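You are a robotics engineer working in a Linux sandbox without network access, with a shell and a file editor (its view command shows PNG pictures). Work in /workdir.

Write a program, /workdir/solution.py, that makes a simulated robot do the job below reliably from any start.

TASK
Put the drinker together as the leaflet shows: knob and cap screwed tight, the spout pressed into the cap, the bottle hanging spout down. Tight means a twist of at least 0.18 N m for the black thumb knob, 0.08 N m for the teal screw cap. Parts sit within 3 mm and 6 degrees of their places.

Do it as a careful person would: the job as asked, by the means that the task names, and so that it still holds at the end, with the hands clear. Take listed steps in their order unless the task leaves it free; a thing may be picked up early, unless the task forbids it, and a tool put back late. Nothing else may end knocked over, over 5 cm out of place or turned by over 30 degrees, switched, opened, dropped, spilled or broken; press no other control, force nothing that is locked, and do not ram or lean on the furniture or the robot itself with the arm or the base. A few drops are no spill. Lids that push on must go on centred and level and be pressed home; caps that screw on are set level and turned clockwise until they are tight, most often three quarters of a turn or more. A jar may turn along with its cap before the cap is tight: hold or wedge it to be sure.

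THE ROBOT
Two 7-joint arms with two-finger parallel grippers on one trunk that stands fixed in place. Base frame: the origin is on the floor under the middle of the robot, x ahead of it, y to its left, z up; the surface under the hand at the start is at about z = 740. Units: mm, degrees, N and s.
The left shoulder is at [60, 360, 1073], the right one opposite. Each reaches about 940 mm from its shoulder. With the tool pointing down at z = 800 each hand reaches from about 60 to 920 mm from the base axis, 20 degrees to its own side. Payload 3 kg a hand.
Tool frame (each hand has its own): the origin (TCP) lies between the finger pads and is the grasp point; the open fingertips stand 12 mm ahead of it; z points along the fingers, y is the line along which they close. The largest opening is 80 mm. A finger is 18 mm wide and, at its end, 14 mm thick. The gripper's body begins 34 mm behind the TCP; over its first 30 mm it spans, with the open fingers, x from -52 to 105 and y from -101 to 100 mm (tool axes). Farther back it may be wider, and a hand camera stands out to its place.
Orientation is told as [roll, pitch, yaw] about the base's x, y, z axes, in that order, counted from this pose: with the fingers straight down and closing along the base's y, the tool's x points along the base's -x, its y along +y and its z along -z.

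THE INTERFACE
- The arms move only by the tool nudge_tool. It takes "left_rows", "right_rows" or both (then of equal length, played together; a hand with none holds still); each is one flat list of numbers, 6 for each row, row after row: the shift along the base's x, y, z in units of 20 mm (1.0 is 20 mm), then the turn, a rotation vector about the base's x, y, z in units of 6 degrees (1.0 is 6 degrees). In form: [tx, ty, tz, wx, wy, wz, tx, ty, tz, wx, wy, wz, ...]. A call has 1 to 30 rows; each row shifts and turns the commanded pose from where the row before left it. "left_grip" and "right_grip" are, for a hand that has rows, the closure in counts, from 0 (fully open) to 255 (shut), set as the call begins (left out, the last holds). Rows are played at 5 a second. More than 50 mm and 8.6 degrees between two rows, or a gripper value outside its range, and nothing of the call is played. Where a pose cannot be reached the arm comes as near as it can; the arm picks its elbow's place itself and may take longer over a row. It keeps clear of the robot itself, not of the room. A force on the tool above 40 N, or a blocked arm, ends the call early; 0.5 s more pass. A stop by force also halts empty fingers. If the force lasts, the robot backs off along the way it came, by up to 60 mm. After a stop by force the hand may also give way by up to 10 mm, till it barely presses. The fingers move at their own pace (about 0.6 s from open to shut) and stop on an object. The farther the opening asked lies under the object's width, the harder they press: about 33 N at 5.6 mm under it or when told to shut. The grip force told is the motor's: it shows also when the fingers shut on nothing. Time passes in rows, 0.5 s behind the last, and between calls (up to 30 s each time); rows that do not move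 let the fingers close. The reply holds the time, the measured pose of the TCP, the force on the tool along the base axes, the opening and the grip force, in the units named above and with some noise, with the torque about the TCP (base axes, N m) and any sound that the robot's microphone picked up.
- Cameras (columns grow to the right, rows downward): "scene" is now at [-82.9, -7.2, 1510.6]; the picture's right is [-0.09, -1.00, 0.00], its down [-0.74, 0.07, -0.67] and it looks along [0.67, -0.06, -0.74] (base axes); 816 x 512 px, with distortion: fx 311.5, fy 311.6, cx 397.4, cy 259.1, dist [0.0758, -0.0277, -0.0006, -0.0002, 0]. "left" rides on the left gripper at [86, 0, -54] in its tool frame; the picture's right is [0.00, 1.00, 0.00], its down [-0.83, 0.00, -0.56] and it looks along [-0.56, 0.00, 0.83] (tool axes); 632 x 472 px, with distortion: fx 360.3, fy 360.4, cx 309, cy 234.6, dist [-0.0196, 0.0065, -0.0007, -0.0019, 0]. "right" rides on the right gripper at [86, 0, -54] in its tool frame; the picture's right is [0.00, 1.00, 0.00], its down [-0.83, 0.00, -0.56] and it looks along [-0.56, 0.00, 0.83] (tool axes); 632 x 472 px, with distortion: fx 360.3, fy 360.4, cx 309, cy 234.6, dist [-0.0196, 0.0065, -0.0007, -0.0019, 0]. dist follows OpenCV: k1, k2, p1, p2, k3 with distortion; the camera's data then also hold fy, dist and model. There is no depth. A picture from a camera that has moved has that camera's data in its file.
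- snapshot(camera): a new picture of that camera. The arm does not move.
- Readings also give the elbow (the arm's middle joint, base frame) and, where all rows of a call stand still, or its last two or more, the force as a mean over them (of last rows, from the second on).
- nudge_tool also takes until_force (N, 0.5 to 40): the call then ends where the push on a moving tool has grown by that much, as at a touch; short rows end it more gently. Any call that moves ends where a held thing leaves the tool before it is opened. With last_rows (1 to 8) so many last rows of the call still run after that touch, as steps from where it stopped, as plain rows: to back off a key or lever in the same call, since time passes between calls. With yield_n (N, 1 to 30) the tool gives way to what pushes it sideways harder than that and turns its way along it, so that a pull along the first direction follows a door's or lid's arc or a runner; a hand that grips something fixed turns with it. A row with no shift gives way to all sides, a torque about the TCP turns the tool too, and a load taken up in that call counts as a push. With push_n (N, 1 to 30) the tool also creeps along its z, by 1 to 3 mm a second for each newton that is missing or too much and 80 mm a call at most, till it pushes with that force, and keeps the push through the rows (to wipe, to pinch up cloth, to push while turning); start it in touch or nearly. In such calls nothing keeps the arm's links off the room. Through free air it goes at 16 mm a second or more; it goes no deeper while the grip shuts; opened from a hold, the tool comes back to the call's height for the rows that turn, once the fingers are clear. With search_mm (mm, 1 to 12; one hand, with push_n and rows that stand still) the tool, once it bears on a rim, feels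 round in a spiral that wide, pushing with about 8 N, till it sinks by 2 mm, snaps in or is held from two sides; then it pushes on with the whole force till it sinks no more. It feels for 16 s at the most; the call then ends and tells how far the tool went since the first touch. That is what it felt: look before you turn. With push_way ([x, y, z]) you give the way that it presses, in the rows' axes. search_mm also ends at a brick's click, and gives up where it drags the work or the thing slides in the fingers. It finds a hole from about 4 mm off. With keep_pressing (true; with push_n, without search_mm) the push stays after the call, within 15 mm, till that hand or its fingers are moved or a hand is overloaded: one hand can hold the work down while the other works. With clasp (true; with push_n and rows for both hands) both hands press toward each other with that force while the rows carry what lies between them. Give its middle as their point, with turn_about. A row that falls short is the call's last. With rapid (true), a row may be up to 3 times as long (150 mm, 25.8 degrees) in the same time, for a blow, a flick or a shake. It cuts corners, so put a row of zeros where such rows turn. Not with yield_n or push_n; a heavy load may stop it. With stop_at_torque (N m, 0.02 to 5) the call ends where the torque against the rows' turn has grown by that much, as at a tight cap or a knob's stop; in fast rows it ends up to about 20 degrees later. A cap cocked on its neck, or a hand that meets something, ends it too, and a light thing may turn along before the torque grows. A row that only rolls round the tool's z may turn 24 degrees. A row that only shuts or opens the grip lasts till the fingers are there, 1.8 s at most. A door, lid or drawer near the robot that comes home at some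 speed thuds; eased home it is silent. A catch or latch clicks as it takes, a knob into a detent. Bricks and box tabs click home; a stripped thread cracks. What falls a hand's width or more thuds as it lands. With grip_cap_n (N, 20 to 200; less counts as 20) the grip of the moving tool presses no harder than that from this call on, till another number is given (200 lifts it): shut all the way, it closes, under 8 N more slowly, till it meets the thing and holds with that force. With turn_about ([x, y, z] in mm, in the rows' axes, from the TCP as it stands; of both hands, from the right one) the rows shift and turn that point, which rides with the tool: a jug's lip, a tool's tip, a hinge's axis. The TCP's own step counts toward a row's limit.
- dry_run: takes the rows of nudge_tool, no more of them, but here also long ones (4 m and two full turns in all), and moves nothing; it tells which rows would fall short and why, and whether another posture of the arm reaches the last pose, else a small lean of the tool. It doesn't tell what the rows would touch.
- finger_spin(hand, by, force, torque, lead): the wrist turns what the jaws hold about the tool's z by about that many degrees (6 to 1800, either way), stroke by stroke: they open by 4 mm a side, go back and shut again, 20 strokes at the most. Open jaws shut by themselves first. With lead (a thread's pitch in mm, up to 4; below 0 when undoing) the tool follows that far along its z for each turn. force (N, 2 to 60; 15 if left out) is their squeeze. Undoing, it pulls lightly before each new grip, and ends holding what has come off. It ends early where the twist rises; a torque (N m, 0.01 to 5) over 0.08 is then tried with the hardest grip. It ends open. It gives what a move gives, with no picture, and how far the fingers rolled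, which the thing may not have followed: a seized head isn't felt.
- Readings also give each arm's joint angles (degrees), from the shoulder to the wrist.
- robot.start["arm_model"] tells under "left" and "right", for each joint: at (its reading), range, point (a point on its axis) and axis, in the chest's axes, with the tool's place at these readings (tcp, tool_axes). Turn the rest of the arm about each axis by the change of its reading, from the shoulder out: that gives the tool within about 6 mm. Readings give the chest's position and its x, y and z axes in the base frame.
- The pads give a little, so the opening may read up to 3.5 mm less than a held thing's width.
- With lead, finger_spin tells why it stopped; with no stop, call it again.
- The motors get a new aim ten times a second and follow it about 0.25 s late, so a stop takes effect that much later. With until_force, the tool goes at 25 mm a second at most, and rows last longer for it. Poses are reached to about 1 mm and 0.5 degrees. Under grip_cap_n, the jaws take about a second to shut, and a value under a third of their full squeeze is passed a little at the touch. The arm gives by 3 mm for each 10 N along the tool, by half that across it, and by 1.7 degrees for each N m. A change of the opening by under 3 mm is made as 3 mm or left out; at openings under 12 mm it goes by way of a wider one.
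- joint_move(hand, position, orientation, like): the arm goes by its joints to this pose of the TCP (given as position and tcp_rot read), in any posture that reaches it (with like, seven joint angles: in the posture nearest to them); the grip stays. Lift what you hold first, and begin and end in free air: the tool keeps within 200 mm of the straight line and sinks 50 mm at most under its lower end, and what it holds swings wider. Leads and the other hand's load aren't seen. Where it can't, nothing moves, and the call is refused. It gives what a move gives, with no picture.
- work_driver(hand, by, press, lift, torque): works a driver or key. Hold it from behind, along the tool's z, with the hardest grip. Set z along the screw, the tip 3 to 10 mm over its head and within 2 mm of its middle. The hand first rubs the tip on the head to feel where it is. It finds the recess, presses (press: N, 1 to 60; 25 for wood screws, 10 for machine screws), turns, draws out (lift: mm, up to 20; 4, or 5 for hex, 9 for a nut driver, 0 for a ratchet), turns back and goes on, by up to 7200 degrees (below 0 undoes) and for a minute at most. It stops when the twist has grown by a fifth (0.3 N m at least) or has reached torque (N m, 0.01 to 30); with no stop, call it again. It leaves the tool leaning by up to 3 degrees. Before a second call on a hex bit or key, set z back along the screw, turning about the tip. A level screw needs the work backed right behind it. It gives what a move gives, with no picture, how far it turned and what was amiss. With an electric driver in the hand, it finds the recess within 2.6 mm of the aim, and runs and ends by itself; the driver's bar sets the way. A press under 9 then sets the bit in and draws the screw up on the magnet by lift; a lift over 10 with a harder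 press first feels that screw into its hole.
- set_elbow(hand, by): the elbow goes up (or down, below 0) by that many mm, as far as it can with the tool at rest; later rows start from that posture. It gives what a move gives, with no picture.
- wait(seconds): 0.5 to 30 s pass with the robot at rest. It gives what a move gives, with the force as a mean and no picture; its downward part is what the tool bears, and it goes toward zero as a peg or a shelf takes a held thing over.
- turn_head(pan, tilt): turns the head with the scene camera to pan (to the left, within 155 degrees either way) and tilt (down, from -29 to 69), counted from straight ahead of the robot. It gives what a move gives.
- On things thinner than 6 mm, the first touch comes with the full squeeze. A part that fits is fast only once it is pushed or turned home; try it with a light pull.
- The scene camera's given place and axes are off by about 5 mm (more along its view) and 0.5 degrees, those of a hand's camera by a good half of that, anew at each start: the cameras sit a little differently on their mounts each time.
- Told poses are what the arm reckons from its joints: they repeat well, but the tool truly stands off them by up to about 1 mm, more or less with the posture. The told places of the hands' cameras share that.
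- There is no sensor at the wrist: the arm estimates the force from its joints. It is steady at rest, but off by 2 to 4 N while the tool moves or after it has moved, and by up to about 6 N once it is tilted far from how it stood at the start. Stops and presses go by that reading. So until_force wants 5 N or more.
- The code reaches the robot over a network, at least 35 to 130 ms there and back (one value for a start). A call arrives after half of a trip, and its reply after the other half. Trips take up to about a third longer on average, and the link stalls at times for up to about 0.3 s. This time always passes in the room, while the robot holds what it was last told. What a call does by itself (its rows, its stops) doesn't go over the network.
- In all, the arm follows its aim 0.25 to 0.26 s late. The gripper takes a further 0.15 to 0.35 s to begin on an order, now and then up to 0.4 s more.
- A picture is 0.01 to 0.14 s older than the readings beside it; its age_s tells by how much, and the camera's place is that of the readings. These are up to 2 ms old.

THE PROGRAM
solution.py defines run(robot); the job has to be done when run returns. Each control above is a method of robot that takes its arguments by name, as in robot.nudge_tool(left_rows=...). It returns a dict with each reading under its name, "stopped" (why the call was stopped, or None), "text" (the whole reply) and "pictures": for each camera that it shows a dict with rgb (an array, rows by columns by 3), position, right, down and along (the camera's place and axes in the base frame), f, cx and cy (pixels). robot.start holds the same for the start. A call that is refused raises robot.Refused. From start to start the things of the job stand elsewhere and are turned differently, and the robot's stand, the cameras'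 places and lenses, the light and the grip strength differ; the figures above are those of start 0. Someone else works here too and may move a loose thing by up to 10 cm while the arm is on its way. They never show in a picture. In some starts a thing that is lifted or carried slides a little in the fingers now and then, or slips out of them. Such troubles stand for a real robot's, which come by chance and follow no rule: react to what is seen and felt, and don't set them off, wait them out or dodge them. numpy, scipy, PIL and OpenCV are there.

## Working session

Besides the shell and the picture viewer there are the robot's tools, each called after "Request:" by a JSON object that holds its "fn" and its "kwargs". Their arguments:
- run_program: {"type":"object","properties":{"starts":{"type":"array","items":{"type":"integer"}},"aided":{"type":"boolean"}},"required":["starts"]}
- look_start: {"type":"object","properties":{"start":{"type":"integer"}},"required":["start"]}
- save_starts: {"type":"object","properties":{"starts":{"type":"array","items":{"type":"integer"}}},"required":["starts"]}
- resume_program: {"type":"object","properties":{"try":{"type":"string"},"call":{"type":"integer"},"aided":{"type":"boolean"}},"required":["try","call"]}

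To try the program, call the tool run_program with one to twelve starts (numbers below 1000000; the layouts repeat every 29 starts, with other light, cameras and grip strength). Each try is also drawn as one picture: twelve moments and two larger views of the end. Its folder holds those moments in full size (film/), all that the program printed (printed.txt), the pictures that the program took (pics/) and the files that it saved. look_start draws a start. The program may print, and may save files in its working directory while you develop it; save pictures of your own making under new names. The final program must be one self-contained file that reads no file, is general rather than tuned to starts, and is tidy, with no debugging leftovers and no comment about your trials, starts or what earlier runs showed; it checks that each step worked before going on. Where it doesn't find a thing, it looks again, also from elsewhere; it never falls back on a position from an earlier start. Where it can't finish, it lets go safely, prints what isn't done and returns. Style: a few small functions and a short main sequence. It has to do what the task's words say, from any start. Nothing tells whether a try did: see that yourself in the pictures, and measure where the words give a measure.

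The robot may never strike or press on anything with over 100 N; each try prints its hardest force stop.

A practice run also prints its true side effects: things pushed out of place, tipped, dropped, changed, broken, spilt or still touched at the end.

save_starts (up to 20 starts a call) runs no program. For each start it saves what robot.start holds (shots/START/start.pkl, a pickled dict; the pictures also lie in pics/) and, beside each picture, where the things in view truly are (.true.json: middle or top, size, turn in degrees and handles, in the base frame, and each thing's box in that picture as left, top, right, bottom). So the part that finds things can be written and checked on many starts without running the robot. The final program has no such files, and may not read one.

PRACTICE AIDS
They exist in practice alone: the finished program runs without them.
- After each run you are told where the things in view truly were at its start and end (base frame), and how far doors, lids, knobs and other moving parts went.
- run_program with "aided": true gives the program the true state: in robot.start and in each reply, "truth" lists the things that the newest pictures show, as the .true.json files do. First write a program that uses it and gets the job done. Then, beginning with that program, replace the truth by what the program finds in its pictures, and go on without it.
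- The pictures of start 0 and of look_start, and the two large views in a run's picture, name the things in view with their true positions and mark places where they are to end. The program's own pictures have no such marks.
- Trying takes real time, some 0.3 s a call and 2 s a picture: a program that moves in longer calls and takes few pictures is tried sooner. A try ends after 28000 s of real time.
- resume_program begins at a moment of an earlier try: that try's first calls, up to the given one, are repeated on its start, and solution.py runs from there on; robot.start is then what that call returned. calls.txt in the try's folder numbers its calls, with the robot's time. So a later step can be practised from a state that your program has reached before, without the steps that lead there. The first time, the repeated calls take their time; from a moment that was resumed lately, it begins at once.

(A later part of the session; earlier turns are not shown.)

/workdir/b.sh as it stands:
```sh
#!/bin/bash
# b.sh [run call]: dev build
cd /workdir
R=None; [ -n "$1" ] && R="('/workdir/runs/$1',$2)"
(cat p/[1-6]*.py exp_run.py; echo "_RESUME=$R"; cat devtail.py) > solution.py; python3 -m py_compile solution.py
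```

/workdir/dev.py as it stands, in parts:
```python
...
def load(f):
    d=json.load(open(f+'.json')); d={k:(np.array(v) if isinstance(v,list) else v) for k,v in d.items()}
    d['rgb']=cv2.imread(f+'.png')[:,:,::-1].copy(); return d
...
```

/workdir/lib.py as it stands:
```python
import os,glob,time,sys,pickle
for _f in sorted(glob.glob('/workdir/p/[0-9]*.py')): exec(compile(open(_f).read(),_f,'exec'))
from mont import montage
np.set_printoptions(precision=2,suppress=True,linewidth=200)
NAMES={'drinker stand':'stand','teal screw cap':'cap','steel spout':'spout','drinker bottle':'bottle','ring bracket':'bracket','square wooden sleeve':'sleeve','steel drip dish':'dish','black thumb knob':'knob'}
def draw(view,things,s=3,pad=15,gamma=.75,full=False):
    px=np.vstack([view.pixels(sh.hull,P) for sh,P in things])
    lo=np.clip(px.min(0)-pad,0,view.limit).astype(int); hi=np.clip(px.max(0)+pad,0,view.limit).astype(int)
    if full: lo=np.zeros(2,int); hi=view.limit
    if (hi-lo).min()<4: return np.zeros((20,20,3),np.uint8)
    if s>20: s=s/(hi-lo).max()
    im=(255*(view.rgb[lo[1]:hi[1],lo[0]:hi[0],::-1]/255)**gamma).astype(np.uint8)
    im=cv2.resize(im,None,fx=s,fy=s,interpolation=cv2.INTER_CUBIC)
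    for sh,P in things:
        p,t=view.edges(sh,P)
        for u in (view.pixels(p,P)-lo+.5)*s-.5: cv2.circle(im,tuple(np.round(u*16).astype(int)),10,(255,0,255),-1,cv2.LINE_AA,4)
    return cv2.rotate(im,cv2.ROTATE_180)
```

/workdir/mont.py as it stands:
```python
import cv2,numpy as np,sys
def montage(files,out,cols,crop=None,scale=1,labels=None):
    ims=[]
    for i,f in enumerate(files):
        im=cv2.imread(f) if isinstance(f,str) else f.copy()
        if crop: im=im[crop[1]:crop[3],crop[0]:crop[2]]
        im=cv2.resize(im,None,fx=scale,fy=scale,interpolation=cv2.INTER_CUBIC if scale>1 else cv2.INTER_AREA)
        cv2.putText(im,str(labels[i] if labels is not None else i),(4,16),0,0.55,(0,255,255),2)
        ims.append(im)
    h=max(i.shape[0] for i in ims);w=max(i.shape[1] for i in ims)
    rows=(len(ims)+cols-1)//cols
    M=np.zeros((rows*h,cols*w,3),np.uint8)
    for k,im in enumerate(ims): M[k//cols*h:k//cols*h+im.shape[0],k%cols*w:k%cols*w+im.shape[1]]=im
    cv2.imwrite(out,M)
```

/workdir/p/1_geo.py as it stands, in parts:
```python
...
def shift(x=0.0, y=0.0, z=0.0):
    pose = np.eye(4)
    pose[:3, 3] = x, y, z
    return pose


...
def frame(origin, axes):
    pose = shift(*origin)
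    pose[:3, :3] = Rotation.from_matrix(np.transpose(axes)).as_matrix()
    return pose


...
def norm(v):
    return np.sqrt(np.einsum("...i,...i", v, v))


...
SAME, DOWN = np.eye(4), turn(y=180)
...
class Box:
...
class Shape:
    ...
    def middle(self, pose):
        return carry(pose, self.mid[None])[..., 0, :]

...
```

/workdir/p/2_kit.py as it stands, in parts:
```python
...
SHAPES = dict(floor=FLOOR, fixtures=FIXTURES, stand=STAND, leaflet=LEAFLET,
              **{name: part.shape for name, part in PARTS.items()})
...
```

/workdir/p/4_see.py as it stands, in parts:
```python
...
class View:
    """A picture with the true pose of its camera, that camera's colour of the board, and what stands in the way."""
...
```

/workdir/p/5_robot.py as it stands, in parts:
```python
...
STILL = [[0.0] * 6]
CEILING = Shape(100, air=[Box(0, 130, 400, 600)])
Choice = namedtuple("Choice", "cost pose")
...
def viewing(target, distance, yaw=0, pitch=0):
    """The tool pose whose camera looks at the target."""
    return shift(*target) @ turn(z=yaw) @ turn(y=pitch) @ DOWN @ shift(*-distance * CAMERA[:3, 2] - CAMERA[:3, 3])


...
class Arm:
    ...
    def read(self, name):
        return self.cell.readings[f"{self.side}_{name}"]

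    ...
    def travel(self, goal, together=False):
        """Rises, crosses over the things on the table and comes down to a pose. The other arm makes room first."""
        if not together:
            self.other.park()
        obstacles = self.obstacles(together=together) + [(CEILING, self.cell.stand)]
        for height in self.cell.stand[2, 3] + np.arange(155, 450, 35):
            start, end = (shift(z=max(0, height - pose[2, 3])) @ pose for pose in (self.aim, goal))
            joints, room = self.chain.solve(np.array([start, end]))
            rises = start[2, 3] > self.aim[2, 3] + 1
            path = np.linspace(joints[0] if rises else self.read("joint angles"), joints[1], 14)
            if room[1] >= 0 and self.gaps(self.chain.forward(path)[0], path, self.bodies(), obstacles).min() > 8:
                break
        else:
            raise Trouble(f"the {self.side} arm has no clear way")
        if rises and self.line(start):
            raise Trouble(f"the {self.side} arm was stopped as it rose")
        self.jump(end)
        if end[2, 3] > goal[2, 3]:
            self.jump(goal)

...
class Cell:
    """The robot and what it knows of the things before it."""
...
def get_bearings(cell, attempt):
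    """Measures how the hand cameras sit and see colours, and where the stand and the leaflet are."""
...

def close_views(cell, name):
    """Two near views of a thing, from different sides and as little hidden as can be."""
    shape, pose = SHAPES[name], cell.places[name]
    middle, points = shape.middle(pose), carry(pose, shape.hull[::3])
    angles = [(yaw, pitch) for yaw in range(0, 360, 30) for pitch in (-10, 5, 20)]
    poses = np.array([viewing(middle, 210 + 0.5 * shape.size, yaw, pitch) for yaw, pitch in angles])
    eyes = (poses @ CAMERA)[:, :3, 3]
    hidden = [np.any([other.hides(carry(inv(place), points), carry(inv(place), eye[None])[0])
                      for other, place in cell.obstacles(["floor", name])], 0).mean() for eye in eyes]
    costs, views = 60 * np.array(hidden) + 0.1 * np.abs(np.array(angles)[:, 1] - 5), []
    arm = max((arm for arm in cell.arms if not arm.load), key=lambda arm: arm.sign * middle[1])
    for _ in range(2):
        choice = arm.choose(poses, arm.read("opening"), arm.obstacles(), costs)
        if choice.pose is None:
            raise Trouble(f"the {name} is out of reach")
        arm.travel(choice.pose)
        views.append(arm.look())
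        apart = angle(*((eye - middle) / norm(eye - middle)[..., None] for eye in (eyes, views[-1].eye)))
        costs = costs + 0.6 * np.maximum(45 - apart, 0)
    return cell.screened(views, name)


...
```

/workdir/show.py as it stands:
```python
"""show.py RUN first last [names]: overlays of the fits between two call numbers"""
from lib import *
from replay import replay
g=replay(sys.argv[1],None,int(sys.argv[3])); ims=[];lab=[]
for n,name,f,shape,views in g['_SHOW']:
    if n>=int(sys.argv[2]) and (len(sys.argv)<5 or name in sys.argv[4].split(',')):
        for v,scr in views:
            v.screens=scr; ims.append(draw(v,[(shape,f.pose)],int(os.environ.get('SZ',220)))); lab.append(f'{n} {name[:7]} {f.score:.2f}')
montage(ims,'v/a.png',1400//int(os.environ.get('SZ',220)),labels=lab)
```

```bash
cd /workdir; cut -c1-260 runs/013_start0/trace.txt | head -90
```

```text
   #1 2s joint l [ 449.8  400.2 1106.5] [-0.1  0.2 -0.1] F [ 2.2 -0.5  0.2] M [-0.03, 0.17, 0.09] op 79.9  
   #2 4s joint r [ 449.9 -400.4 1107.4] [0.  0.  0.1] F [-0.3 -1.4  0.3] M [0.35, 0.05, 0.11] op 79.9  
   #3 snapshot {'camera': 'scene'}
   #4 6s joint l [ 606.8  133.7 1144.3] [ 0.1 21.9 -0.1] F [1.3 0.1 1.5] M [-0.2, 0.17, 0.14] op 79.9  
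   #5 8s nudge l [ 606.8  134.1 1144.5] [ 0.1 21.9 -0.1] F [1.2 0.2 1.6] M [-0.19, 0.15, 0.15] op 24.8 {'left_grip': 175} 
   #6 snapshot {'camera': 'left'}
   #7 10s nudge l [ 606.9  134.1 1144.5] [ 0.1 21.9 -0.1] F [1.3 0.2 1.5] M [-0.2, 0.16, 0.15] op 69.8 {'left_grip': 31} 
   #8 snapshot {'camera': 'left'}
   #9 13s joint r [ 605.8 -225.3 1144.2] [ 0.  22.1 -0.1] F [-0.3 -0.9  0.1] M [0.02, 0.21, 0.03] op 79.9  
   #10 15s nudge r [ 605.6 -225.6 1144.3] [ 0.  22.1 -0.1] F [-0.3 -0.8  0.2] M [0.01, 0.22, 0.03] op 24.5 {'right_grip': 175} 
   #11 snapshot {'camera': 'right'}
   #12 16s nudge r [ 605.6 -225.6 1144.3] [ 0.  22.1 -0.1] F [-0.3 -0.9  0.2] M [0.01, 0.23, 0.03] op 70.6 {'right_grip': 31} 
   #13 snapshot {'camera': 'right'}
 judge stand n1 v2 score 0.54 err [-2.1 -1.2  2.5] tilt 0/0 at [573. -40. 814.] 0.4s
 judge bracket n6 v2 score 0.39 err [ 0.2 -0.3 11.1] tilt 172/0 at [526. 190. 773.] 0.4s
 judge sleeve n0 v2 score 0.00 None 0.0s
 judge bottle n7 v2 score 0.44 err [ 0.  -1.2  7.8] tilt 1/0 at [ 448. -219.  807.] 0.3s
 judge dish n6 v2 score 0.63 err [-0.2 -1.7  4.7] tilt 171/0 at [686. 183. 764.] 0.3s
 judge knob n8 v2 score 0.37 err [-2.2 -3.   8.2] tilt 90/0 at [688. -54. 765.] 0.6s
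 judge cap n4 v2 score 0.70 err [ 0.5 -0.2  3.3] tilt 7/0 at [ 631. -295.  769.] 0.2s
 judge spout n4 v2 score 0.63 err [ 0.2 -0.4  1.7] tilt 85/90 at [ 590. -360.  765.] 0.2s
   #14 26s joint l [ 519.4  379.6 1109.2] [ 0.1 -0.1  0.2] F [0.6 0.2 1.3] M [-0.07, -0.07, 0.03] op 69.8  
   #15 28s joint r [571.2 -86.1 982.8] [ 0.1  4.9 90.1] F [ 0.5 -0.5 -0.2] M [0.18, 0.24, 0.03] op 70.6  
   #16 snapshot {'camera': 'right'}
   #17 32s joint r [531.9 -18.7 982.7] [  0.    5.2 -30.1] F [-0.7 -2.   1. ] M [0.3, 0.09, 0.12] op 70.6  
   #18 snapshot {'camera': 'right'}
 judge stand n1 v2 score 0.49 err [-1.6 -0.1  1.6] tilt 0/0 at [573. -40. 814.] 0.4s
   #19 35s joint r [ 519.9 -420.6 1108.8] [ 0.  -0.3  0. ] F [2.  0.1 1.3] M [0.04, 0.29, 0.03] op 70.6  
   #20 38s joint l [ 611.4  139.5 1146.2] [-0.1 22.  -0.2] F [ 1.9  1.7 -1. ] M [-0.19, 0.3, 0.2] op 69.8  
   #21 snapshot {'camera': 'left'}
   #22 40s joint r [ 610.7 -220.  1145.5] [ 0.1 22.   0. ] F [ 0.  -0.1 -0.4] M [-0.03, 0.27, -0.03] op 70.6  
   #23 snapshot {'camera': 'right'}
 judge bracket n1 v2 score 0.45 err [ 0.6 -1.3 18.2] tilt 171/0 at [526. 190. 773.] 0.4s
 judge sleeve n4 v2 score 0.40 err [-0.2 -1.8  1.5] tilt 1/0 at [541. 263. 785.] 0.3s
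 judge bottle n1 v2 score 0.40 err [-0.  -1.   8.5] tilt 1/0 at [ 448. -219.  807.] 0.1s
 judge dish n1 v2 score 0.68 err [-0.4 -1.8  4.8] tilt 172/0 at [686. 183. 764.] 0.1s
 judge knob n1 v2 score 0.36 err [-2.6 -2.9  8.6] tilt 88/0 at [688. -54. 765.] 0.1s
 judge cap n1 v2 score 0.67 err [0.3 0.1 4.3] tilt 6/0 at [ 631. -295.  769.] 0.1s
 judge spout n1 v2 score 0.64 err [ 0.2 -0.5  0.9] tilt 85/90 at [ 590. -360.  765.] 0.1s
   #24 44s joint r [ 519.5 -419.9 1108.3] [ 0.  -0.1  0.1] F [ 0.7 -0.9 -0.3] M [0.09, 0.27, 0.08] op 70.6  
   #25 46s joint l [672.8 203.5 913.7] [  0.2   5.  -60.1] F [ 2.2 -1.2 -0.2] M [0.07, 0.27, 0.42] op 69.8  
   #26 47s joint l [672.7 203.3 900.6] [  0.2   5.  -60. ] F [ 1.9 -1.   0.6] M [0.02, 0.18, 0.2] op 69.8  
   #27 snapshot {'camera': 'left'}
   #28 48s nudge l [672.7 203.4 912.9] [  0.2   5.  -60. ] F [ 2.7 -0.4  0.5] M [-0.12, 0.27, 0.1] op 69.8  
   #29 51s joint l [711.7 181.3 913.6] [  0.1   5.1 179.8] F [ 2.  -1.1  1.9] M [-0.01, 0.22, 0.21] op 69.8  
   #30 52s joint l [711.8 181.4 901. ] [  0.1   5.  179.9] F [ 3.4 -0.5  0.6] M [-0.01, 0.41, 0.21] op 69.8  
   #31 snapshot {'camera': 'left'}
 judge dish n5 v2 score 0.41 err [-1.4  0.4  2.5] tilt 2/0 at [686. 183. 764.] 0.2s
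 plan dish left cost 12.0 w39 at [ 0.8  0.  19.9] dir [-0.3  0.  -1. ] 8.4s
   #32 62s nudge l [711.8 181.5 900.7] [  0.1   5.1 179.9] F [ 3.4 -0.5  0.3] M [-0.01, 0.41, 0.23] op 49.0 {'left_grip': 98} 
   #33 64s nudge l [711.8 181.  948.8] [  0.1   5.1 179.9] F [ 2.8  0.7 -0.5] M [-0.14, 0.36, 0.0] op 49.0  
   #34 67s joint l [684.  182.7 949. ] [  0.1  14.9 -71.5] F [ 1.4 -0.6 -1.1] M [-0.06, 0.18, 0.16] op 49.0  
   #35 68s joint l [684.9 182.7 809.4] [  0.1  15.  -71.6] F [ 3.3 -0.9  0.3] M [0.07, 0.23, 0.23] op 49.0  
   #36 snapshot {'camera': 'left'}
 judge dish n1 v1 score 0.43 err [-0.9 -1.9 -0.7] tilt 1/0 at [686. 183. 764.] 0.2s
   #37 69s joint l [685.5 180.6 798.3] [  0.6  15.8 -70.9] F [3.4 0.1 0.8] M [0.06, 0.26, 0.3] op 49.0  
   #38 71s nudge l [685.5 180.5 775.7] [  0.5  15.8 -71. ] F [1.9 0.9 0.3] M [-0.09, 0.15, 0.17] op 49.0 {'until_force': 8} 
   #39 73s nudge l [685.4 180.5 775.8] [  0.5  15.8 -71. ] F [1.9 1.2 0.7] M [-0.16, 0.15, 0.16] op 38.2 {'left_grip': 255} 
   #40 74s nudge l [685.2 180.1 805.9] [  0.5  15.8 -71. ] F [ 3.1 -0.5  0. ] M [0.01, 0.25, -0.05] op 38.2  
   #41 snapshot {'camera': 'left'}
 judge dish n8 v1 score 0.31 err [-0.8 -0.8  0.5] tilt 1/1 at [685. 182. 794.] 0.3s
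 in hand dish: origin [-3.6 -0.7 18.1] change [ 0.8 -0.7 -1.3] turn [-0.2 -0.  -0.1]
   #42 76s nudge l [685.1 180.8 947.8] [  0.4  15.9 -71. ] F [2.4 2.1 0. ] M [-0.19, 0.38, 0.17] op 38.2  
   #43 78s joint l [647.8  87.5 950.6] [  0.1  14.7 -94.8] F [-0.2 -3.9  2.8] M [0.34, 0.08, 0.1] op 0.0  heard: thud | stopped (left hand): the held thing left the tool; the commanded pose is now the measured one
!! TROUBLE the dish slipped out of the fingers
Traceback (most recent call last):
  File "solution.py", line 1268, in run
    try: _run(_R)
         ~~~~^^^^
  File "solution.py", line 1190, in run
    mount(cell,'dish',RING_X,14,25)
    ~~~~~^^^^^^^^^^^^^^^^^^^^^^^^^^
  File "solution.py", line 1182, in mount
    goal = bring(arm, cell.stand @ shift(x, 0, z), clear - z + 12)
  File "solution.py", line 1044, in bring
    arm.travel(backed(tool, lift))
    ~~~~~~~~~~^^^^^^^^^^^^^^^^^^^^
  File "solution.py", line 791, in travel
    self.jump(end)
    ~~~~~~~~~^^^^^
  File "solution.py", line 769, in jump
    stopped = self.order("joint_move", hand=self.side, position=goal[:3, 3].tolist(), orientation=euler.tolist(),
  File "solution.py", line 748, in order
    raise Trouble(f"the {name} slipped out of the fingers")
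<run_path>.Trouble: the dish slipped out of the fingers
```

View /workdir/runs/013_start0/film.png

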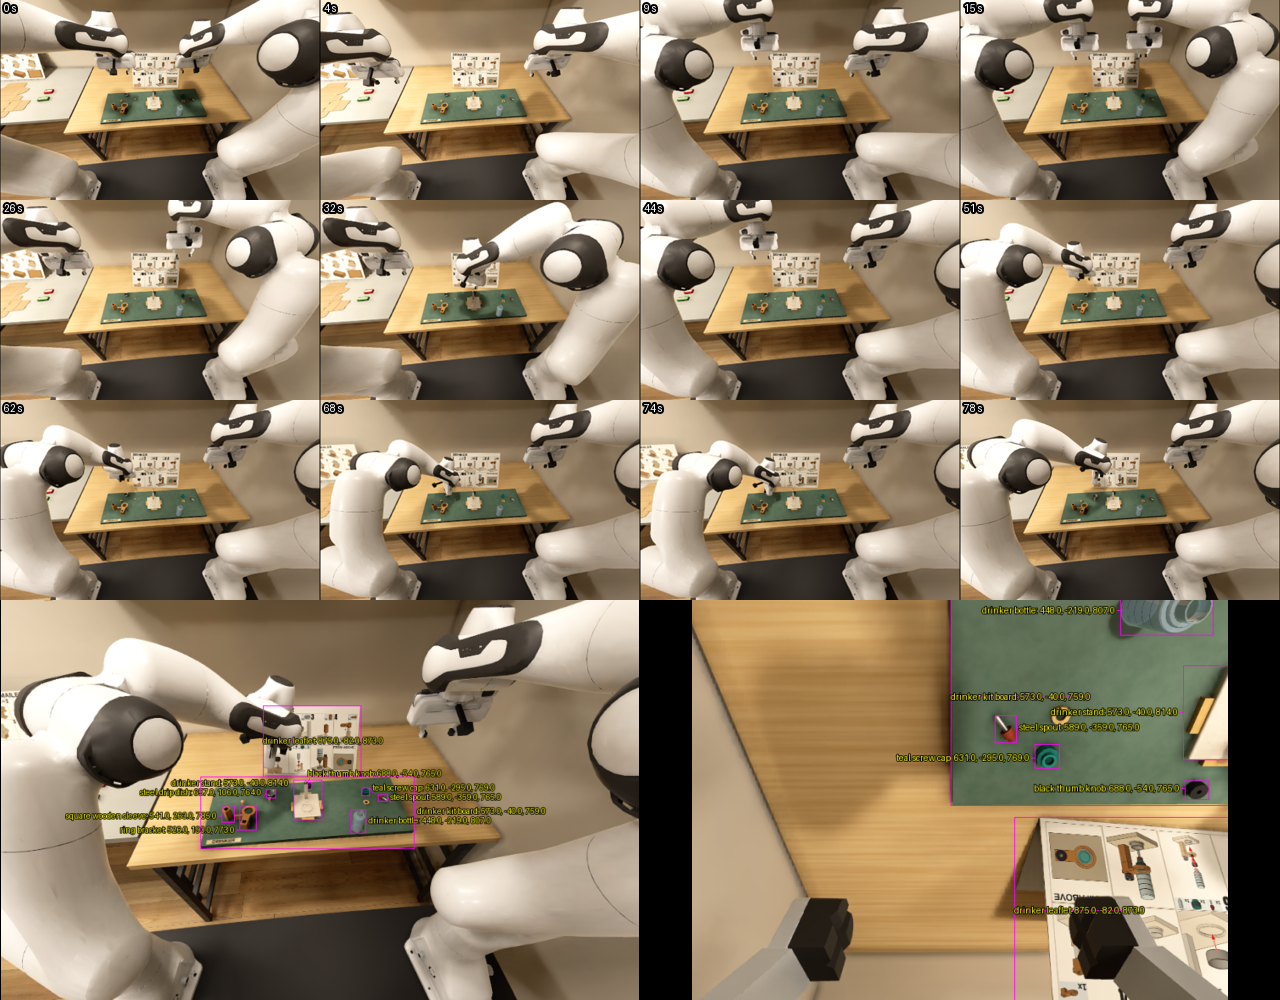

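```bash
cd /workdir; SZ=280 python3 show.py runs/013_start0 13 41 stand,bracket,bottle,dish,knob
```

```text
(no output)
```

View /workdir/v/a.png

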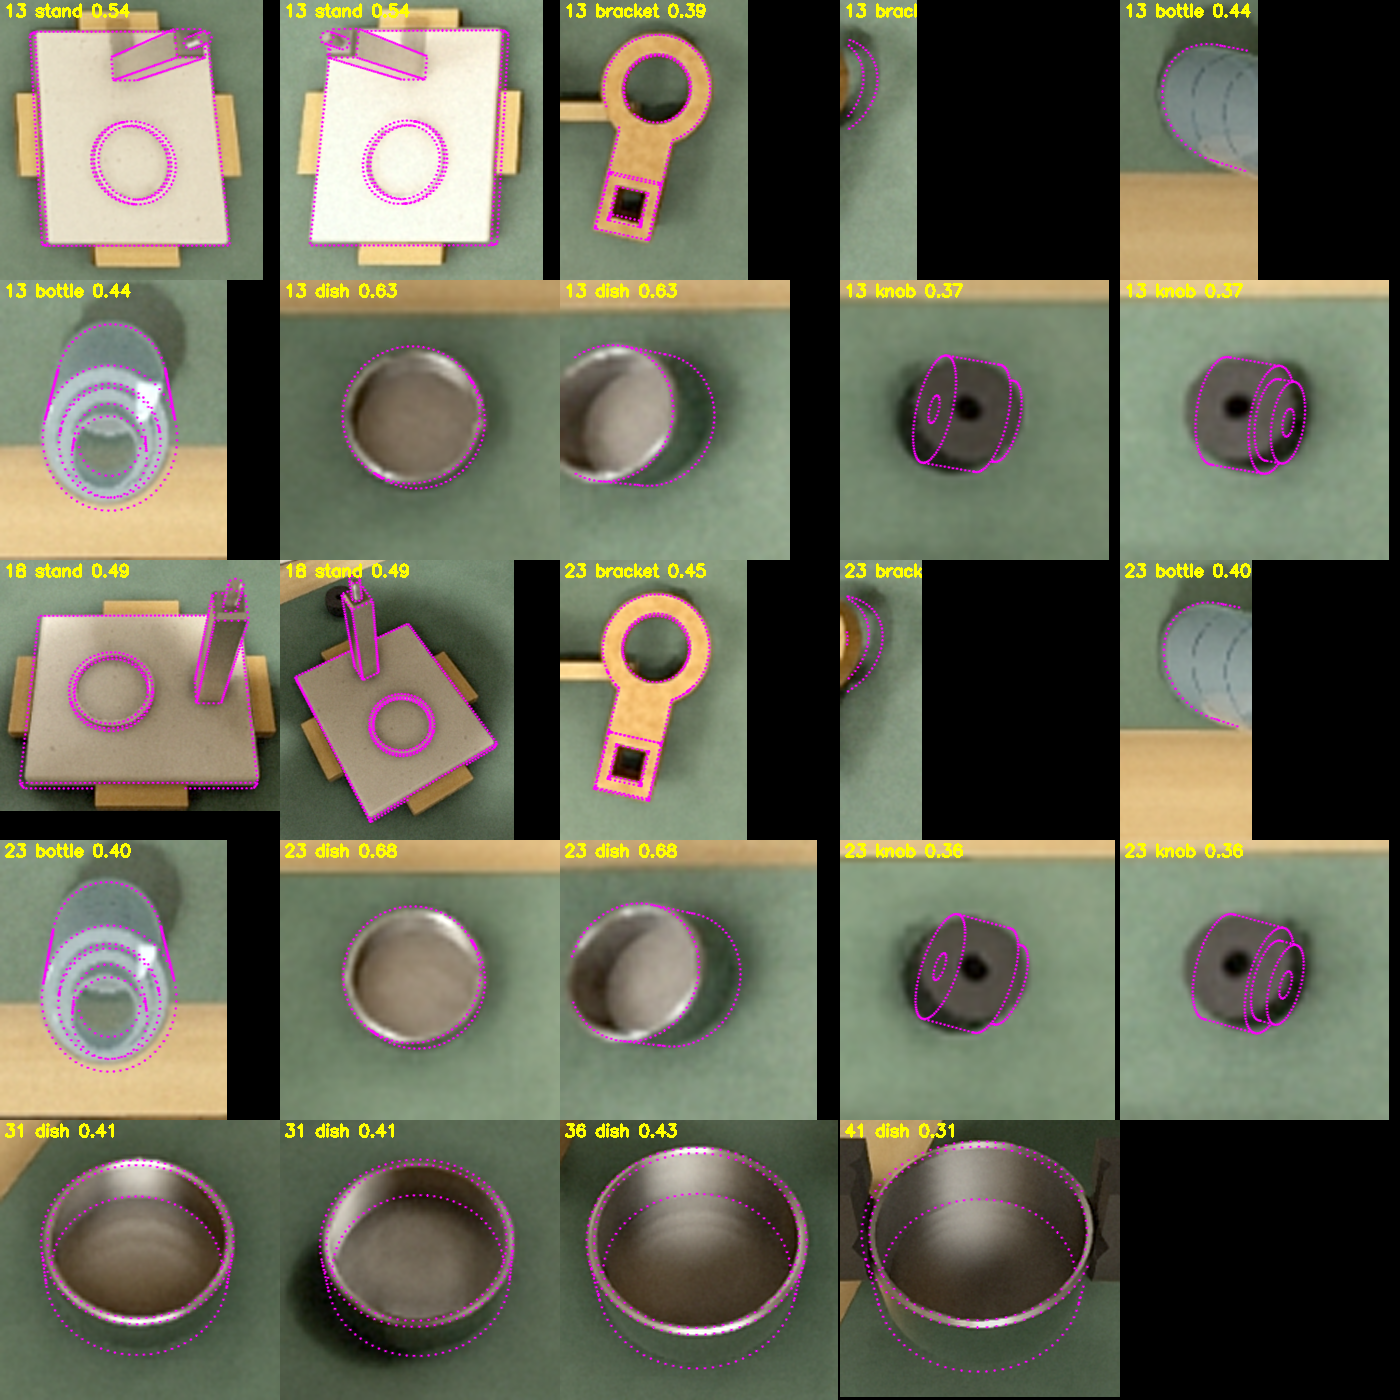

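```bash
cd /workdir; python3 - <<'E'
s=open('p/5_robot.py').read()
s=s.replace('''def close_views(cell, name):
    """Two near views of a thing, from different sides and as little hidden as can be."""''','''def close_views(cell, name, arm=None, count=2, spacing=45):
    """Near views of a thing, from sides `spacing` degrees apart and as little hidden as can be."""''')
s=s.replace('''    arm = max((arm for arm in cell.arms if not arm.load), key=lambda arm: arm.sign * middle[1])
    for _ in range(2):''','''    arm = arm or max((arm for arm in cell.arms if not arm.load), key=lambda arm: arm.sign * middle[1])
    for _ in range(count):''')
s=s.replace("np.maximum(45 - apart, 0)","np.maximum(spacing - apart, 0)")
s=s.replace("viewing(middle, 210 + 0.5 * shape.size, yaw, pitch)","viewing(middle, 235, yaw, pitch)")
s=s.replace("Box(0, 130, 400, 600)","Box(0, 110, 400, 600)").replace("np.arange(155, 450, 35)","np.arange(135, 450, 20)")
open('p/5_robot.py','w').write(s)
E
cat > exp_run.py <<'E'
def run(robot):
    cell=Cell(robot); marks=[]
    get_bearings(cell,0)
    for arm in cell.arms:
        n=len(robot.log); close_views(cell,'stand',arm,3,55); marks.append(('stand',n,len(robot.log)))
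    for name in sorted(cell.loose,key=lambda n:robot.truth[n]['centre'][1]):
        t=robot.truth[name]
        if name not in cell.places or norm(SHAPES[name].middle(cell.places[name])-t['centre'])>15: print('lost',name); cell.places[name]=shift(*t['centre']-SHAPES[name].mid)
        n=len(robot.log); close_views(cell,name); marks.append((name,n,len(robot.log)))
    _pickle.dump(marks,open('marks.pkl','wb'))
E
./b.sh
```

```text
(no output)
```

Request:
{"fn": "run_program", "kwargs": {"starts": [58,59,60,62,64,68,71,77,78,79,82,83], "aided": true}}

```text
start 58: the program ran to its end; ended at 125 s after 61 calls; force stops 0; side effects: none; picture: runs/014_start58/film.png
truly, at the start (base frame, mm): steel drip dish middle [686.0, 183.0, 764.0], turned -135.0 degrees; square wooden sleeve middle [541.0, 263.0, 785.0], turned 131.0 degrees; ring bracket middle [526.0, 190.0, 773.0], turned 78.0 degrees; drinker bottle middle [448.0, -219.0, 807.0], turned 101.0 degrees; black thumb knob middle [688.0, -54.0, 765.0], turned 35.0 degrees; teal screw cap middle [631.0, -295.0, 769.0], turned 88.0 degrees; steel spout middle [590.0, -360.0, 765.0], turned -142.0 degrees; drinker stand middle [573.0, -40.0, 814.0], turned -90.0 degrees; drinker kit board middle [573.0, -40.0, 759.0], turned -90.0 degrees; drinker leaflet middle [875.0, -82.0, 873.0], turned -96.0 degrees
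truly, at the end (base frame, mm): steel drip dish middle [686.0, 183.0, 764.0], turned -135.0 degrees; square wooden sleeve middle [541.0, 263.0, 785.0], turned 131.0 degrees; ring bracket middle [526.0, 190.0, 773.0], turned 78.0 degrees; drinker bottle middle [448.0, -219.0, 807.0], turned 101.0 degrees; black thumb knob middle [688.0, -54.0, 765.0], turned 35.0 degrees; teal screw cap middle [631.0, -295.0, 769.0], turned 88.0 degrees; steel spout middle [590.0, -360.0, 765.0], turned -142.0 degrees; drinker stand middle [573.0, -40.0, 814.0], turned -90.0 degrees; drinker kit board middle [573.0, -40.0, 759.0], turned -90.0 degrees
lost sleeve
real 167s cpu 15s

start 59: the program ran to its end; ended at 123 s after 61 calls; force stops 0; side effects: none; picture: runs/014_start59/film.png
truly, at the start (base frame, mm): steel drip dish middle [434.0, 132.0, 764.0], turned 58.0 degrees; square wooden sleeve middle [404.0, -116.0, 785.0], turned -90.0 degrees; ring bracket middle [592.0, 301.0, 766.0], turned -96.0 degrees; drinker bottle middle [461.0, -187.0, 807.0], turned -41.0 degrees; black thumb knob middle [619.0, -47.0, 765.0], turned -31.0 degrees; teal screw cap middle [388.0, 47.0, 769.0], turned 22.0 degrees; steel spout middle [658.0, -209.0, 765.0], turned 23.0 degrees; drinker stand middle [523.0, -40.0, 814.0], turned -90.0 degrees; drinker kit board middle [523.0, -40.0, 759.0], turned -90.0 degrees; drinker leaflet middle [832.0, -20.0, 873.0], turned -96.0 degrees
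truly, at the end (base frame, mm): steel drip dish middle [434.0, 132.0, 764.0], turned 58.0 degrees; square wooden sleeve middle [404.0, -116.0, 785.0], turned -90.0 degrees; ring bracket middle [592.0, 301.0, 766.0], turned -96.0 degrees; drinker bottle middle [461.0, -187.0, 807.0], turned -41.0 degrees; black thumb knob middle [619.0, -47.0, 765.0], turned -31.0 degrees; teal screw cap middle [388.0, 47.0, 769.0], turned 22.0 degrees; steel spout middle [658.0, -209.0, 765.0], turned 23.0 degrees; drinker stand middle [523.0, -40.0, 814.0], turned -90.0 degrees; drinker kit board middle [523.0, -40.0, 759.0], turned -90.0 degrees; drinker leaflet middle [832.0, -20.0, 873.0], turned -96.0 degrees
lost dish
real 178s cpu 18s

start 60: the program ran to its end; ended at 124 s after 60 calls; force stops 0; side effects: none; picture: runs/014_start60/film.png
truly, at the start (base frame, mm): steel drip dish middle [454.0, 42.0, 764.0], turned -76.0 degrees; square wooden sleeve middle [619.0, -171.0, 785.0], turned -112.0 degrees; ring bracket middle [478.0, 249.0, 766.0], turned -64.0 degrees; drinker bottle middle [465.0, -106.0, 807.0], turned -60.0 degrees; black thumb knob middle [707.0, 212.0, 765.0], turned 126.0 degrees; teal screw cap middle [669.0, -11.0, 769.0], turned -162.0 degrees; steel spout middle [445.0, -19.0, 765.0], turned 105.0 degrees; drinker stand middle [573.0, 10.0, 814.0], turned -90.0 degrees; drinker kit board middle [573.0, 10.0, 759.0], turned -90.0 degrees
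truly, at the end (base frame, mm): steel drip dish middle [454.0, 42.0, 764.0], turned -76.0 degrees; square wooden sleeve middle [619.0, -171.0, 785.0], turned -112.0 degrees; ring bracket middle [478.0, 249.0, 766.0], turned -64.0 degrees; drinker bottle middle [465.0, -106.0, 807.0], turned -60.0 degrees; black thumb knob middle [707.0, 212.0, 765.0], turned 126.0 degrees; teal screw cap middle [669.0, -11.0, 769.0], turned -162.0 degrees; steel spout middle [445.0, -19.0, 765.0], turned 105.0 degrees; drinker stand middle [573.0, 10.0, 814.0], turned -90.0 degrees; drinker kit board middle [573.0, 10.0, 759.0], turned -90.0 degrees
real 182s cpu 17s

start 62: the program ran to its end; ended at 131 s after 61 calls; force stops 0; side effects: none; picture: runs/014_start62/film.png
truly, at the start (base frame, mm): steel drip dish middle [436.0, -135.0, 764.0], turned 174.0 degrees; square wooden sleeve middle [692.0, -24.0, 785.0], turned 116.0 degrees; ring bracket middle [528.0, 216.0, 773.0], turned -107.0 degrees; drinker bottle middle [553.0, 121.0, 807.0], turned -25.0 degrees; black thumb knob middle [690.0, 102.0, 765.0], turned 34.0 degrees; teal screw cap middle [504.0, -256.0, 769.0], turned 175.0 degrees; steel spout middle [548.0, -124.0, 765.0], turned 127.0 degrees; drinker stand middle [573.0, -40.0, 814.0], turned -90.0 degrees; drinker kit board middle [573.0, -40.0, 759.0], turned -90.0 degrees; drinker leaflet middle [871.0, -29.0, 873.0], turned -91.0 degrees
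truly, at the end (base frame, mm): steel drip dish middle [436.0, -135.0, 764.0], turned 174.0 degrees; square wooden sleeve middle [692.0, -24.0, 785.0], turned 116.0 degrees; ring bracket middle [528.0, 216.0, 773.0], turned -107.0 degrees; drinker bottle middle [553.0, 121.0, 807.0], turned -25.0 degrees; black thumb knob middle [690.0, 102.0, 765.0], turned 34.0 degrees; teal screw cap middle [504.0, -256.0, 769.0], turned 175.0 degrees; steel spout middle [548.0, -124.0, 765.0], turned 127.0 degrees; drinker stand middle [573.0, -40.0, 814.0], turned -90.0 degrees; drinker kit board middle [573.0, -40.0, 759.0], turned -90.0 degrees; drinker leaflet middle [871.0, -29.0, 873.0], turned -91.0 degrees
real 184s cpu 17s

start 64: the program ran to its end; ended at 121 s after 61 calls; force stops 0; side effects: none; picture: runs/014_start64/film.png
truly, at the start (base frame, mm): steel drip dish middle [464.0, 64.0, 764.0], turned 28.0 degrees; square wooden sleeve middle [354.0, 24.0, 785.0], turned 140.0 degrees; ring bracket middle [632.0, 216.0, 760.0], turned 100.0 degrees; drinker bottle middle [404.0, -403.0, 807.0], turned -97.0 degrees; black thumb knob middle [431.0, 132.0, 765.0], turned -131.0 degrees; teal screw cap middle [355.0, -254.0, 769.0], turned 161.0 degrees; steel spout middle [594.0, -93.0, 765.0], turned 71.0 degrees; drinker leaflet middle [755.0, -58.0, 873.0], turned -86.0 degrees; drinker stand middle [473.0, -90.0, 814.0], turned -90.0 degrees; drinker kit board middle [473.0, -90.0, 759.0], turned -90.0 degrees
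truly, at the end (base frame, mm): steel drip dish middle [464.0, 64.0, 764.0], turned 28.0 degrees; square wooden sleeve middle [354.0, 24.0, 785.0], turned 140.0 degrees; ring bracket middle [632.0, 216.0, 760.0], turned 100.0 degrees; drinker bottle middle [404.0, -403.0, 807.0], turned -97.0 degrees; black thumb knob middle [431.0, 132.0, 765.0], turned -131.0 degrees; teal screw cap middle [355.0, -254.0, 769.0], turned 161.0 degrees; steel spout middle [594.0, -93.0, 765.0], turned 71.0 degrees; drinker leaflet middle [755.0, -58.0, 873.0], turned -86.0 degrees; drinker stand middle [473.0, -90.0, 814.0], turned -90.0 degrees; drinker kit board middle [473.0, -90.0, 759.0], turned -90.0 degrees
real 173s cpu 15s

start 68: the program ran to its end; ended at 124 s after 60 calls; force stops 0; side effects: none; picture: runs/014_start68/film.png
truly, at the start (base frame, mm): steel drip dish middle [497.0, 190.0, 764.0], turned 45.0 degrees; square wooden sleeve middle [735.0, 271.0, 752.0], turned 88.0 degrees; ring bracket middle [383.0, 187.0, 766.0], turned 176.0 degrees; drinker bottle middle [540.0, -165.0, 807.0], turned -61.0 degrees; black thumb knob middle [656.0, 87.0, 765.0], turned -88.0 degrees; teal screw cap middle [623.0, -264.0, 769.0], turned -27.0 degrees; steel spout middle [662.0, 36.0, 765.0], turned 170.0 degrees; drinker stand middle [523.0, 10.0, 814.0], turned -90.0 degrees; drinker kit board middle [523.0, 10.0, 759.0], turned -90.0 degrees
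truly, at the end (base frame, mm): steel drip dish middle [497.0, 190.0, 764.0], turned 45.0 degrees; square wooden sleeve middle [735.0, 271.0, 752.0], turned 88.0 degrees; ring bracket middle [383.0, 187.0, 766.0], turned 176.0 degrees; drinker bottle middle [540.0, -165.0, 807.0], turned -61.0 degrees; black thumb knob middle [656.0, 87.0, 765.0], turned -88.0 degrees; teal screw cap middle [623.0, -264.0, 769.0], turned -27.0 degrees; steel spout middle [662.0, 36.0, 765.0], turned 170.0 degrees; drinker leaflet middle [834.0, -4.0, 873.0], turned -93.0 degrees; drinker stand middle [523.0, 10.0, 814.0], turned -90.0 degrees; drinker kit board middle [523.0, 10.0, 759.0], turned -90.0 degrees
real 172s cpu 17s

start 71: the program ran to its end; ended at 125 s after 61 calls; force stops 0; side effects: none; picture: runs/014_start71/film.png
truly, at the start (base frame, mm): steel drip dish middle [511.0, -6.0, 764.0], turned -171.0 degrees; square wooden sleeve middle [538.0, 214.0, 785.0], turned -132.0 degrees; ring bracket middle [803.0, 235.0, 758.0], turned 97.0 degrees; drinker bottle middle [749.0, -49.0, 807.0], turned 101.0 degrees; black thumb knob middle [488.0, 65.0, 765.0], turned -121.0 degrees; teal screw cap middle [671.0, -246.0, 769.0], turned 93.0 degrees; steel spout middle [495.0, -94.0, 765.0], turned -61.0 degrees; drinker stand middle [623.0, -40.0, 814.0], turned -90.0 degrees; drinker kit board middle [623.0, -40.0, 759.0], turned -90.0 degrees; drinker leaflet middle [925.0, -66.0, 873.0], turned -94.0 degrees
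truly, at the end (base frame, mm): steel drip dish middle [511.0, -6.0, 764.0], turned -171.0 degrees; square wooden sleeve middle [538.0, 214.0, 785.0], turned -132.0 degrees; ring bracket middle [803.0, 235.0, 758.0], turned 97.0 degrees; drinker bottle middle [749.0, -49.0, 807.0], turned 101.0 degrees; black thumb knob middle [488.0, 65.0, 765.0], turned -121.0 degrees; teal screw cap middle [671.0, -246.0, 769.0], turned 93.0 degrees; steel spout middle [495.0, -94.0, 765.0], turned -61.0 degrees; drinker leaflet middle [925.0, -66.0, 873.0], turned -94.0 degrees; drinker stand middle [623.0, -40.0, 814.0], turned -90.0 degrees; drinker kit board middle [623.0, -40.0, 759.0], turned -90.0 degrees
real 170s cpu 15s

start 77: the program ran to its end; ended at 12 s after 13 calls; force stops 0; side effects: none; picture: runs/014_start77/film.png
truly, at the start (base frame, mm): steel drip dish middle [440.0, 107.0, 764.0], turned -64.0 degrees; square wooden sleeve middle [510.0, 223.0, 785.0], turned 91.0 degrees; ring bracket middle [394.0, -77.0, 754.0], turned 90.0 degrees; drinker bottle middle [499.0, -334.0, 807.0], turned -14.0 degrees; black thumb knob middle [557.0, 296.0, 765.0], turned -145.0 degrees; teal screw cap middle [646.0, 57.0, 769.0], turned -127.0 degrees; steel spout middle [582.0, -197.0, 765.0], turned 32.0 degrees; drinker stand middle [523.0, -40.0, 814.0], turned -90.0 degrees; drinker kit board middle [523.0, -40.0, 759.0], turned -90.0 degrees; drinker leaflet middle [817.0, -67.0, 873.0], turned -95.0 degrees
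truly, at the end (base frame, mm): steel drip dish middle [440.0, 107.0, 764.0], turned -64.0 degrees; square wooden sleeve middle [510.0, 223.0, 785.0], turned 91.0 degrees; ring bracket middle [394.0, -77.0, 754.0], turned 90.0 degrees; drinker bottle middle [499.0, -334.0, 807.0], turned -14.0 degrees; black thumb knob middle [557.0, 296.0, 765.0], turned -145.0 degrees; teal screw cap middle [646.0, 57.0, 769.0], turned -127.0 degrees; steel spout middle [582.0, -197.0, 765.0], turned 32.0 degrees
Traceback (most recent call last):
  File "solution.py", line 1266, in run
    try: _run(_R)
         ~~~~^^^^
  File "solution.py", line 1189, in run
    get_bearings(cell,0)
    ~~~~~~~~~~~~^^^^^^^^
  File "solution.py", line 869, in get_bearings
    cell.set_board(look_round(cell))
                   ~~~~~~~~~~^^^^^^
  File "solution.py", line 864, in look_round
    raise Trouble("the board was not found")
<run_path>.Trouble: the board was not found

real 19s cpu 1s

start 78: the program ran to its end; ended at 122 s after 60 calls; force stops 0; side effects: none; picture: runs/014_start78/film.png
truly, at the start (base frame, mm): steel drip dish middle [516.0, 236.0, 764.0], turned 99.0 degrees; square wooden sleeve middle [501.0, 93.0, 785.0], turned 42.0 degrees; ring bracket middle [657.0, 386.0, 769.0], turned -68.0 degrees; drinker bottle middle [681.0, -204.0, 807.0], turned 65.0 degrees; black thumb knob middle [541.0, 402.0, 765.0], turned -128.0 degrees; teal screw cap middle [578.0, -205.0, 769.0], turned -139.0 degrees; steel spout middle [568.0, 8.0, 765.0], turned -59.0 degrees; drinker stand middle [623.0, 110.0, 814.0], turned -90.0 degrees; drinker kit board middle [623.0, 110.0, 759.0], turned -90.0 degrees
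truly, at the end (base frame, mm): steel drip dish middle [516.0, 236.0, 764.0], turned 99.0 degrees; square wooden sleeve middle [501.0, 93.0, 785.0], turned 42.0 degrees; ring bracket middle [657.0, 386.0, 769.0], turned -68.0 degrees; drinker bottle middle [681.0, -204.0, 807.0], turned 65.0 degrees; black thumb knob middle [541.0, 402.0, 765.0], turned -128.0 degrees; teal screw cap middle [578.0, -205.0, 769.0], turned -139.0 degrees; steel spout middle [568.0, 8.0, 765.0], turned -59.0 degrees; drinker stand middle [623.0, 110.0, 814.0], turned -90.0 degrees; drinker kit board middle [623.0, 110.0, 759.0], turned -90.0 degrees; drinker leaflet middle [911.0, 225.0, 873.0], turned -95.0 degrees
real 178s cpu 17s

start 79: the program ran to its end; ended at 130 s after 63 calls; force stops 0; side effects: none; picture: runs/014_start79/film.png
truly, at the start (base frame, mm): steel drip dish middle [726.0, 96.0, 764.0], turned 94.0 degrees; square wooden sleeve middle [644.0, 191.0, 785.0], turned 71.0 degrees; ring bracket middle [562.0, 237.0, 773.0], turned -174.0 degrees; drinker bottle middle [702.0, -198.0, 807.0], turned -94.0 degrees; black thumb knob middle [817.0, 272.0, 748.0], turned 109.0 degrees; teal screw cap middle [508.0, -196.0, 769.0], turned 120.0 degrees; steel spout middle [621.0, -200.0, 765.0], turned 73.0 degrees; drinker stand middle [623.0, 10.0, 814.0], turned -90.0 degrees; drinker kit board middle [623.0, 10.0, 759.0], turned -90.0 degrees; drinker leaflet middle [910.0, -40.0, 873.0], turned -93.0 degrees
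truly, at the end (base frame, mm): steel drip dish middle [726.0, 96.0, 764.0], turned 94.0 degrees; square wooden sleeve middle [644.0, 191.0, 785.0], turned 71.0 degrees; ring bracket middle [562.0, 237.0, 773.0], turned -174.0 degrees; drinker bottle middle [702.0, -198.0, 807.0], turned -94.0 degrees; black thumb knob middle [817.0, 272.0, 748.0], turned 109.0 degrees; teal screw cap middle [508.0, -196.0, 769.0], turned 120.0 degrees; steel spout middle [621.0, -200.0, 765.0], turned 73.0 degrees; drinker leaflet middle [910.0, -40.0, 873.0], turned -93.0 degrees; drinker stand middle [623.0, 10.0, 814.0], turned -90.0 degrees; drinker kit board middle [623.0, 10.0, 759.0], turned -90.0 degrees
real 184s cpu 18s

start 82: the program ran to its end; ended at 131 s after 61 calls; force stops 0; side effects: none; picture: runs/014_start82/film.png
truly, at the start (base frame, mm): steel drip dish middle [463.0, -63.0, 764.0], turned 46.0 degrees; square wooden sleeve middle [466.0, 20.0, 785.0], turned 20.0 degrees; ring bracket middle [586.0, 82.0, 771.0], turned 158.0 degrees; drinker bottle middle [455.0, -197.0, 807.0], turned -68.0 degrees; black thumb knob middle [455.0, 180.0, 765.0], turned -74.0 degrees; teal screw cap middle [461.0, 111.0, 769.0], turned -80.0 degrees; steel spout middle [603.0, -379.0, 765.0], turned -95.0 degrees; drinker stand middle [573.0, -40.0, 814.0], turned -90.0 degrees; drinker kit board middle [573.0, -40.0, 759.0], turned -90.0 degrees
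truly, at the end (base frame, mm): steel drip dish middle [463.0, -63.0, 764.0], turned 46.0 degrees; square wooden sleeve middle [466.0, 20.0, 785.0], turned 20.0 degrees; ring bracket middle [586.0, 82.0, 771.0], turned 158.0 degrees; drinker bottle middle [455.0, -197.0, 807.0], turned -68.0 degrees; black thumb knob middle [455.0, 180.0, 765.0], turned -74.0 degrees; teal screw cap middle [461.0, 111.0, 769.0], turned -80.0 degrees; steel spout middle [603.0, -379.0, 765.0], turned -95.0 degrees; drinker stand middle [573.0, -40.0, 814.0], turned -90.0 degrees; drinker kit board middle [573.0, -40.0, 759.0], turned -90.0 degrees
lost dish
lost knob
real 191s cpu 19s

start 83: the program ran to its end; ended at 136 s after 67 calls; force stops 0; side effects: none; picture: runs/014_start83/film.png
truly, at the start (base frame, mm): steel drip dish middle [588.0, 74.0, 764.0], turned -156.0 degrees; square wooden sleeve middle [464.0, 219.0, 785.0], turned -131.0 degrees; ring bracket middle [319.0, 174.0, 760.0], turned -59.0 degrees; drinker bottle middle [325.0, -13.0, 807.0], turned 147.0 degrees; black thumb knob middle [418.0, 295.0, 765.0], turned 83.0 degrees; teal screw cap middle [355.0, -146.0, 769.0], turned -134.0 degrees; steel spout middle [504.0, -112.0, 765.0], turned 67.0 degrees; drinker stand middle [473.0, 10.0, 814.0], turned -90.0 degrees; drinker kit board middle [473.0, 10.0, 759.0], turned -90.0 degrees; drinker leaflet middle [762.0, 99.0, 873.0], turned -91.0 degrees
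truly, at the end (base frame, mm): steel drip dish middle [588.0, 74.0, 764.0], turned -156.0 degrees; square wooden sleeve middle [464.0, 219.0, 785.0], turned -131.0 degrees; ring bracket middle [319.0, 174.0, 760.0], turned -59.0 degrees; drinker bottle middle [325.0, -13.0, 807.0], turned 147.0 degrees; black thumb knob middle [418.0, 295.0, 765.0], turned 83.0 degrees; teal screw cap middle [355.0, -146.0, 769.0], turned -134.0 degrees; steel spout middle [504.0, -112.0, 765.0], turned 67.0 degrees; drinker stand middle [473.0, 10.0, 814.0], turned -90.0 degrees; drinker kit board middle [473.0, 10.0, 759.0], turned -90.0 degrees; drinker leaflet middle [762.0, 99.0, 873.0], turned -91.0 degrees
real 180s cpu 17s
```

```bash
cd /workdir; cat > data.py <<'E'
from lib import *
def dec(p): return dict(p,rgb=cv2.imdecode(p['rgb'],1))
def tool(r,h): return frame(r[h+'_position'],Rotation.from_euler('xyz',r[h+'_tcp_rot'],degrees=True).as_matrix().T)@DOWN
def shots(run):
    """-> {call: (hand,picture,tool,opening)}, truth"""
    log=pickle.load(open(run+'/log.pkl','rb')); out={}; T={}; last=log[0][2]
    for i,(n,k,r) in enumerate(log):
        if isinstance(r,str): continue
        for t in r.get('truth') or []: T.setdefault(NAMES.get(t['name'],t['name']),t)
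        if n=='snapshot':
            h=k['camera']; out[i]=(h,dec(r['pictures'][h]))+((tool(last,h),last[h+'_opening']) if h!='scene' else (None,None))
        else: last=r
    return out,T
E
cat > t18.py <<'E'
from data import *
S,T=shots('runs/014_start77'); ims=[]
for i,(h,p,_,_) in list(S.items())[:2]:
    v=View(p); red,green,blue=np.moveaxis(v.log,-1,0); m=(green>red+.06)&(green>blue+.06)
    ims+=[p['rgb'][100:420,150:650,::-1].copy(),np.dstack([np.uint8(m)*255]*3)[100:420,150:650]]
montage(ims,'v/a.png',2); print(T['stand'],T['drinker kit board'])
E
python3 t18.py
```

```text
{'name': 'drinker stand', 'centre': [523.0, -40.0, 814.0], 'size': [104.0, 124.0, 114.0], 'yaw': -90.0, 'tilt': 0, 'foot_top_z': [757.0, 871.0]} {'name': 'drinker kit board', 'centre': [523.0, -40.0, 759.0], 'size': [780.0, 300.0, 39.0], 'yaw': -90.0, 'tilt': 0, 'foot_top_z': [740.0, 779.0]}
```

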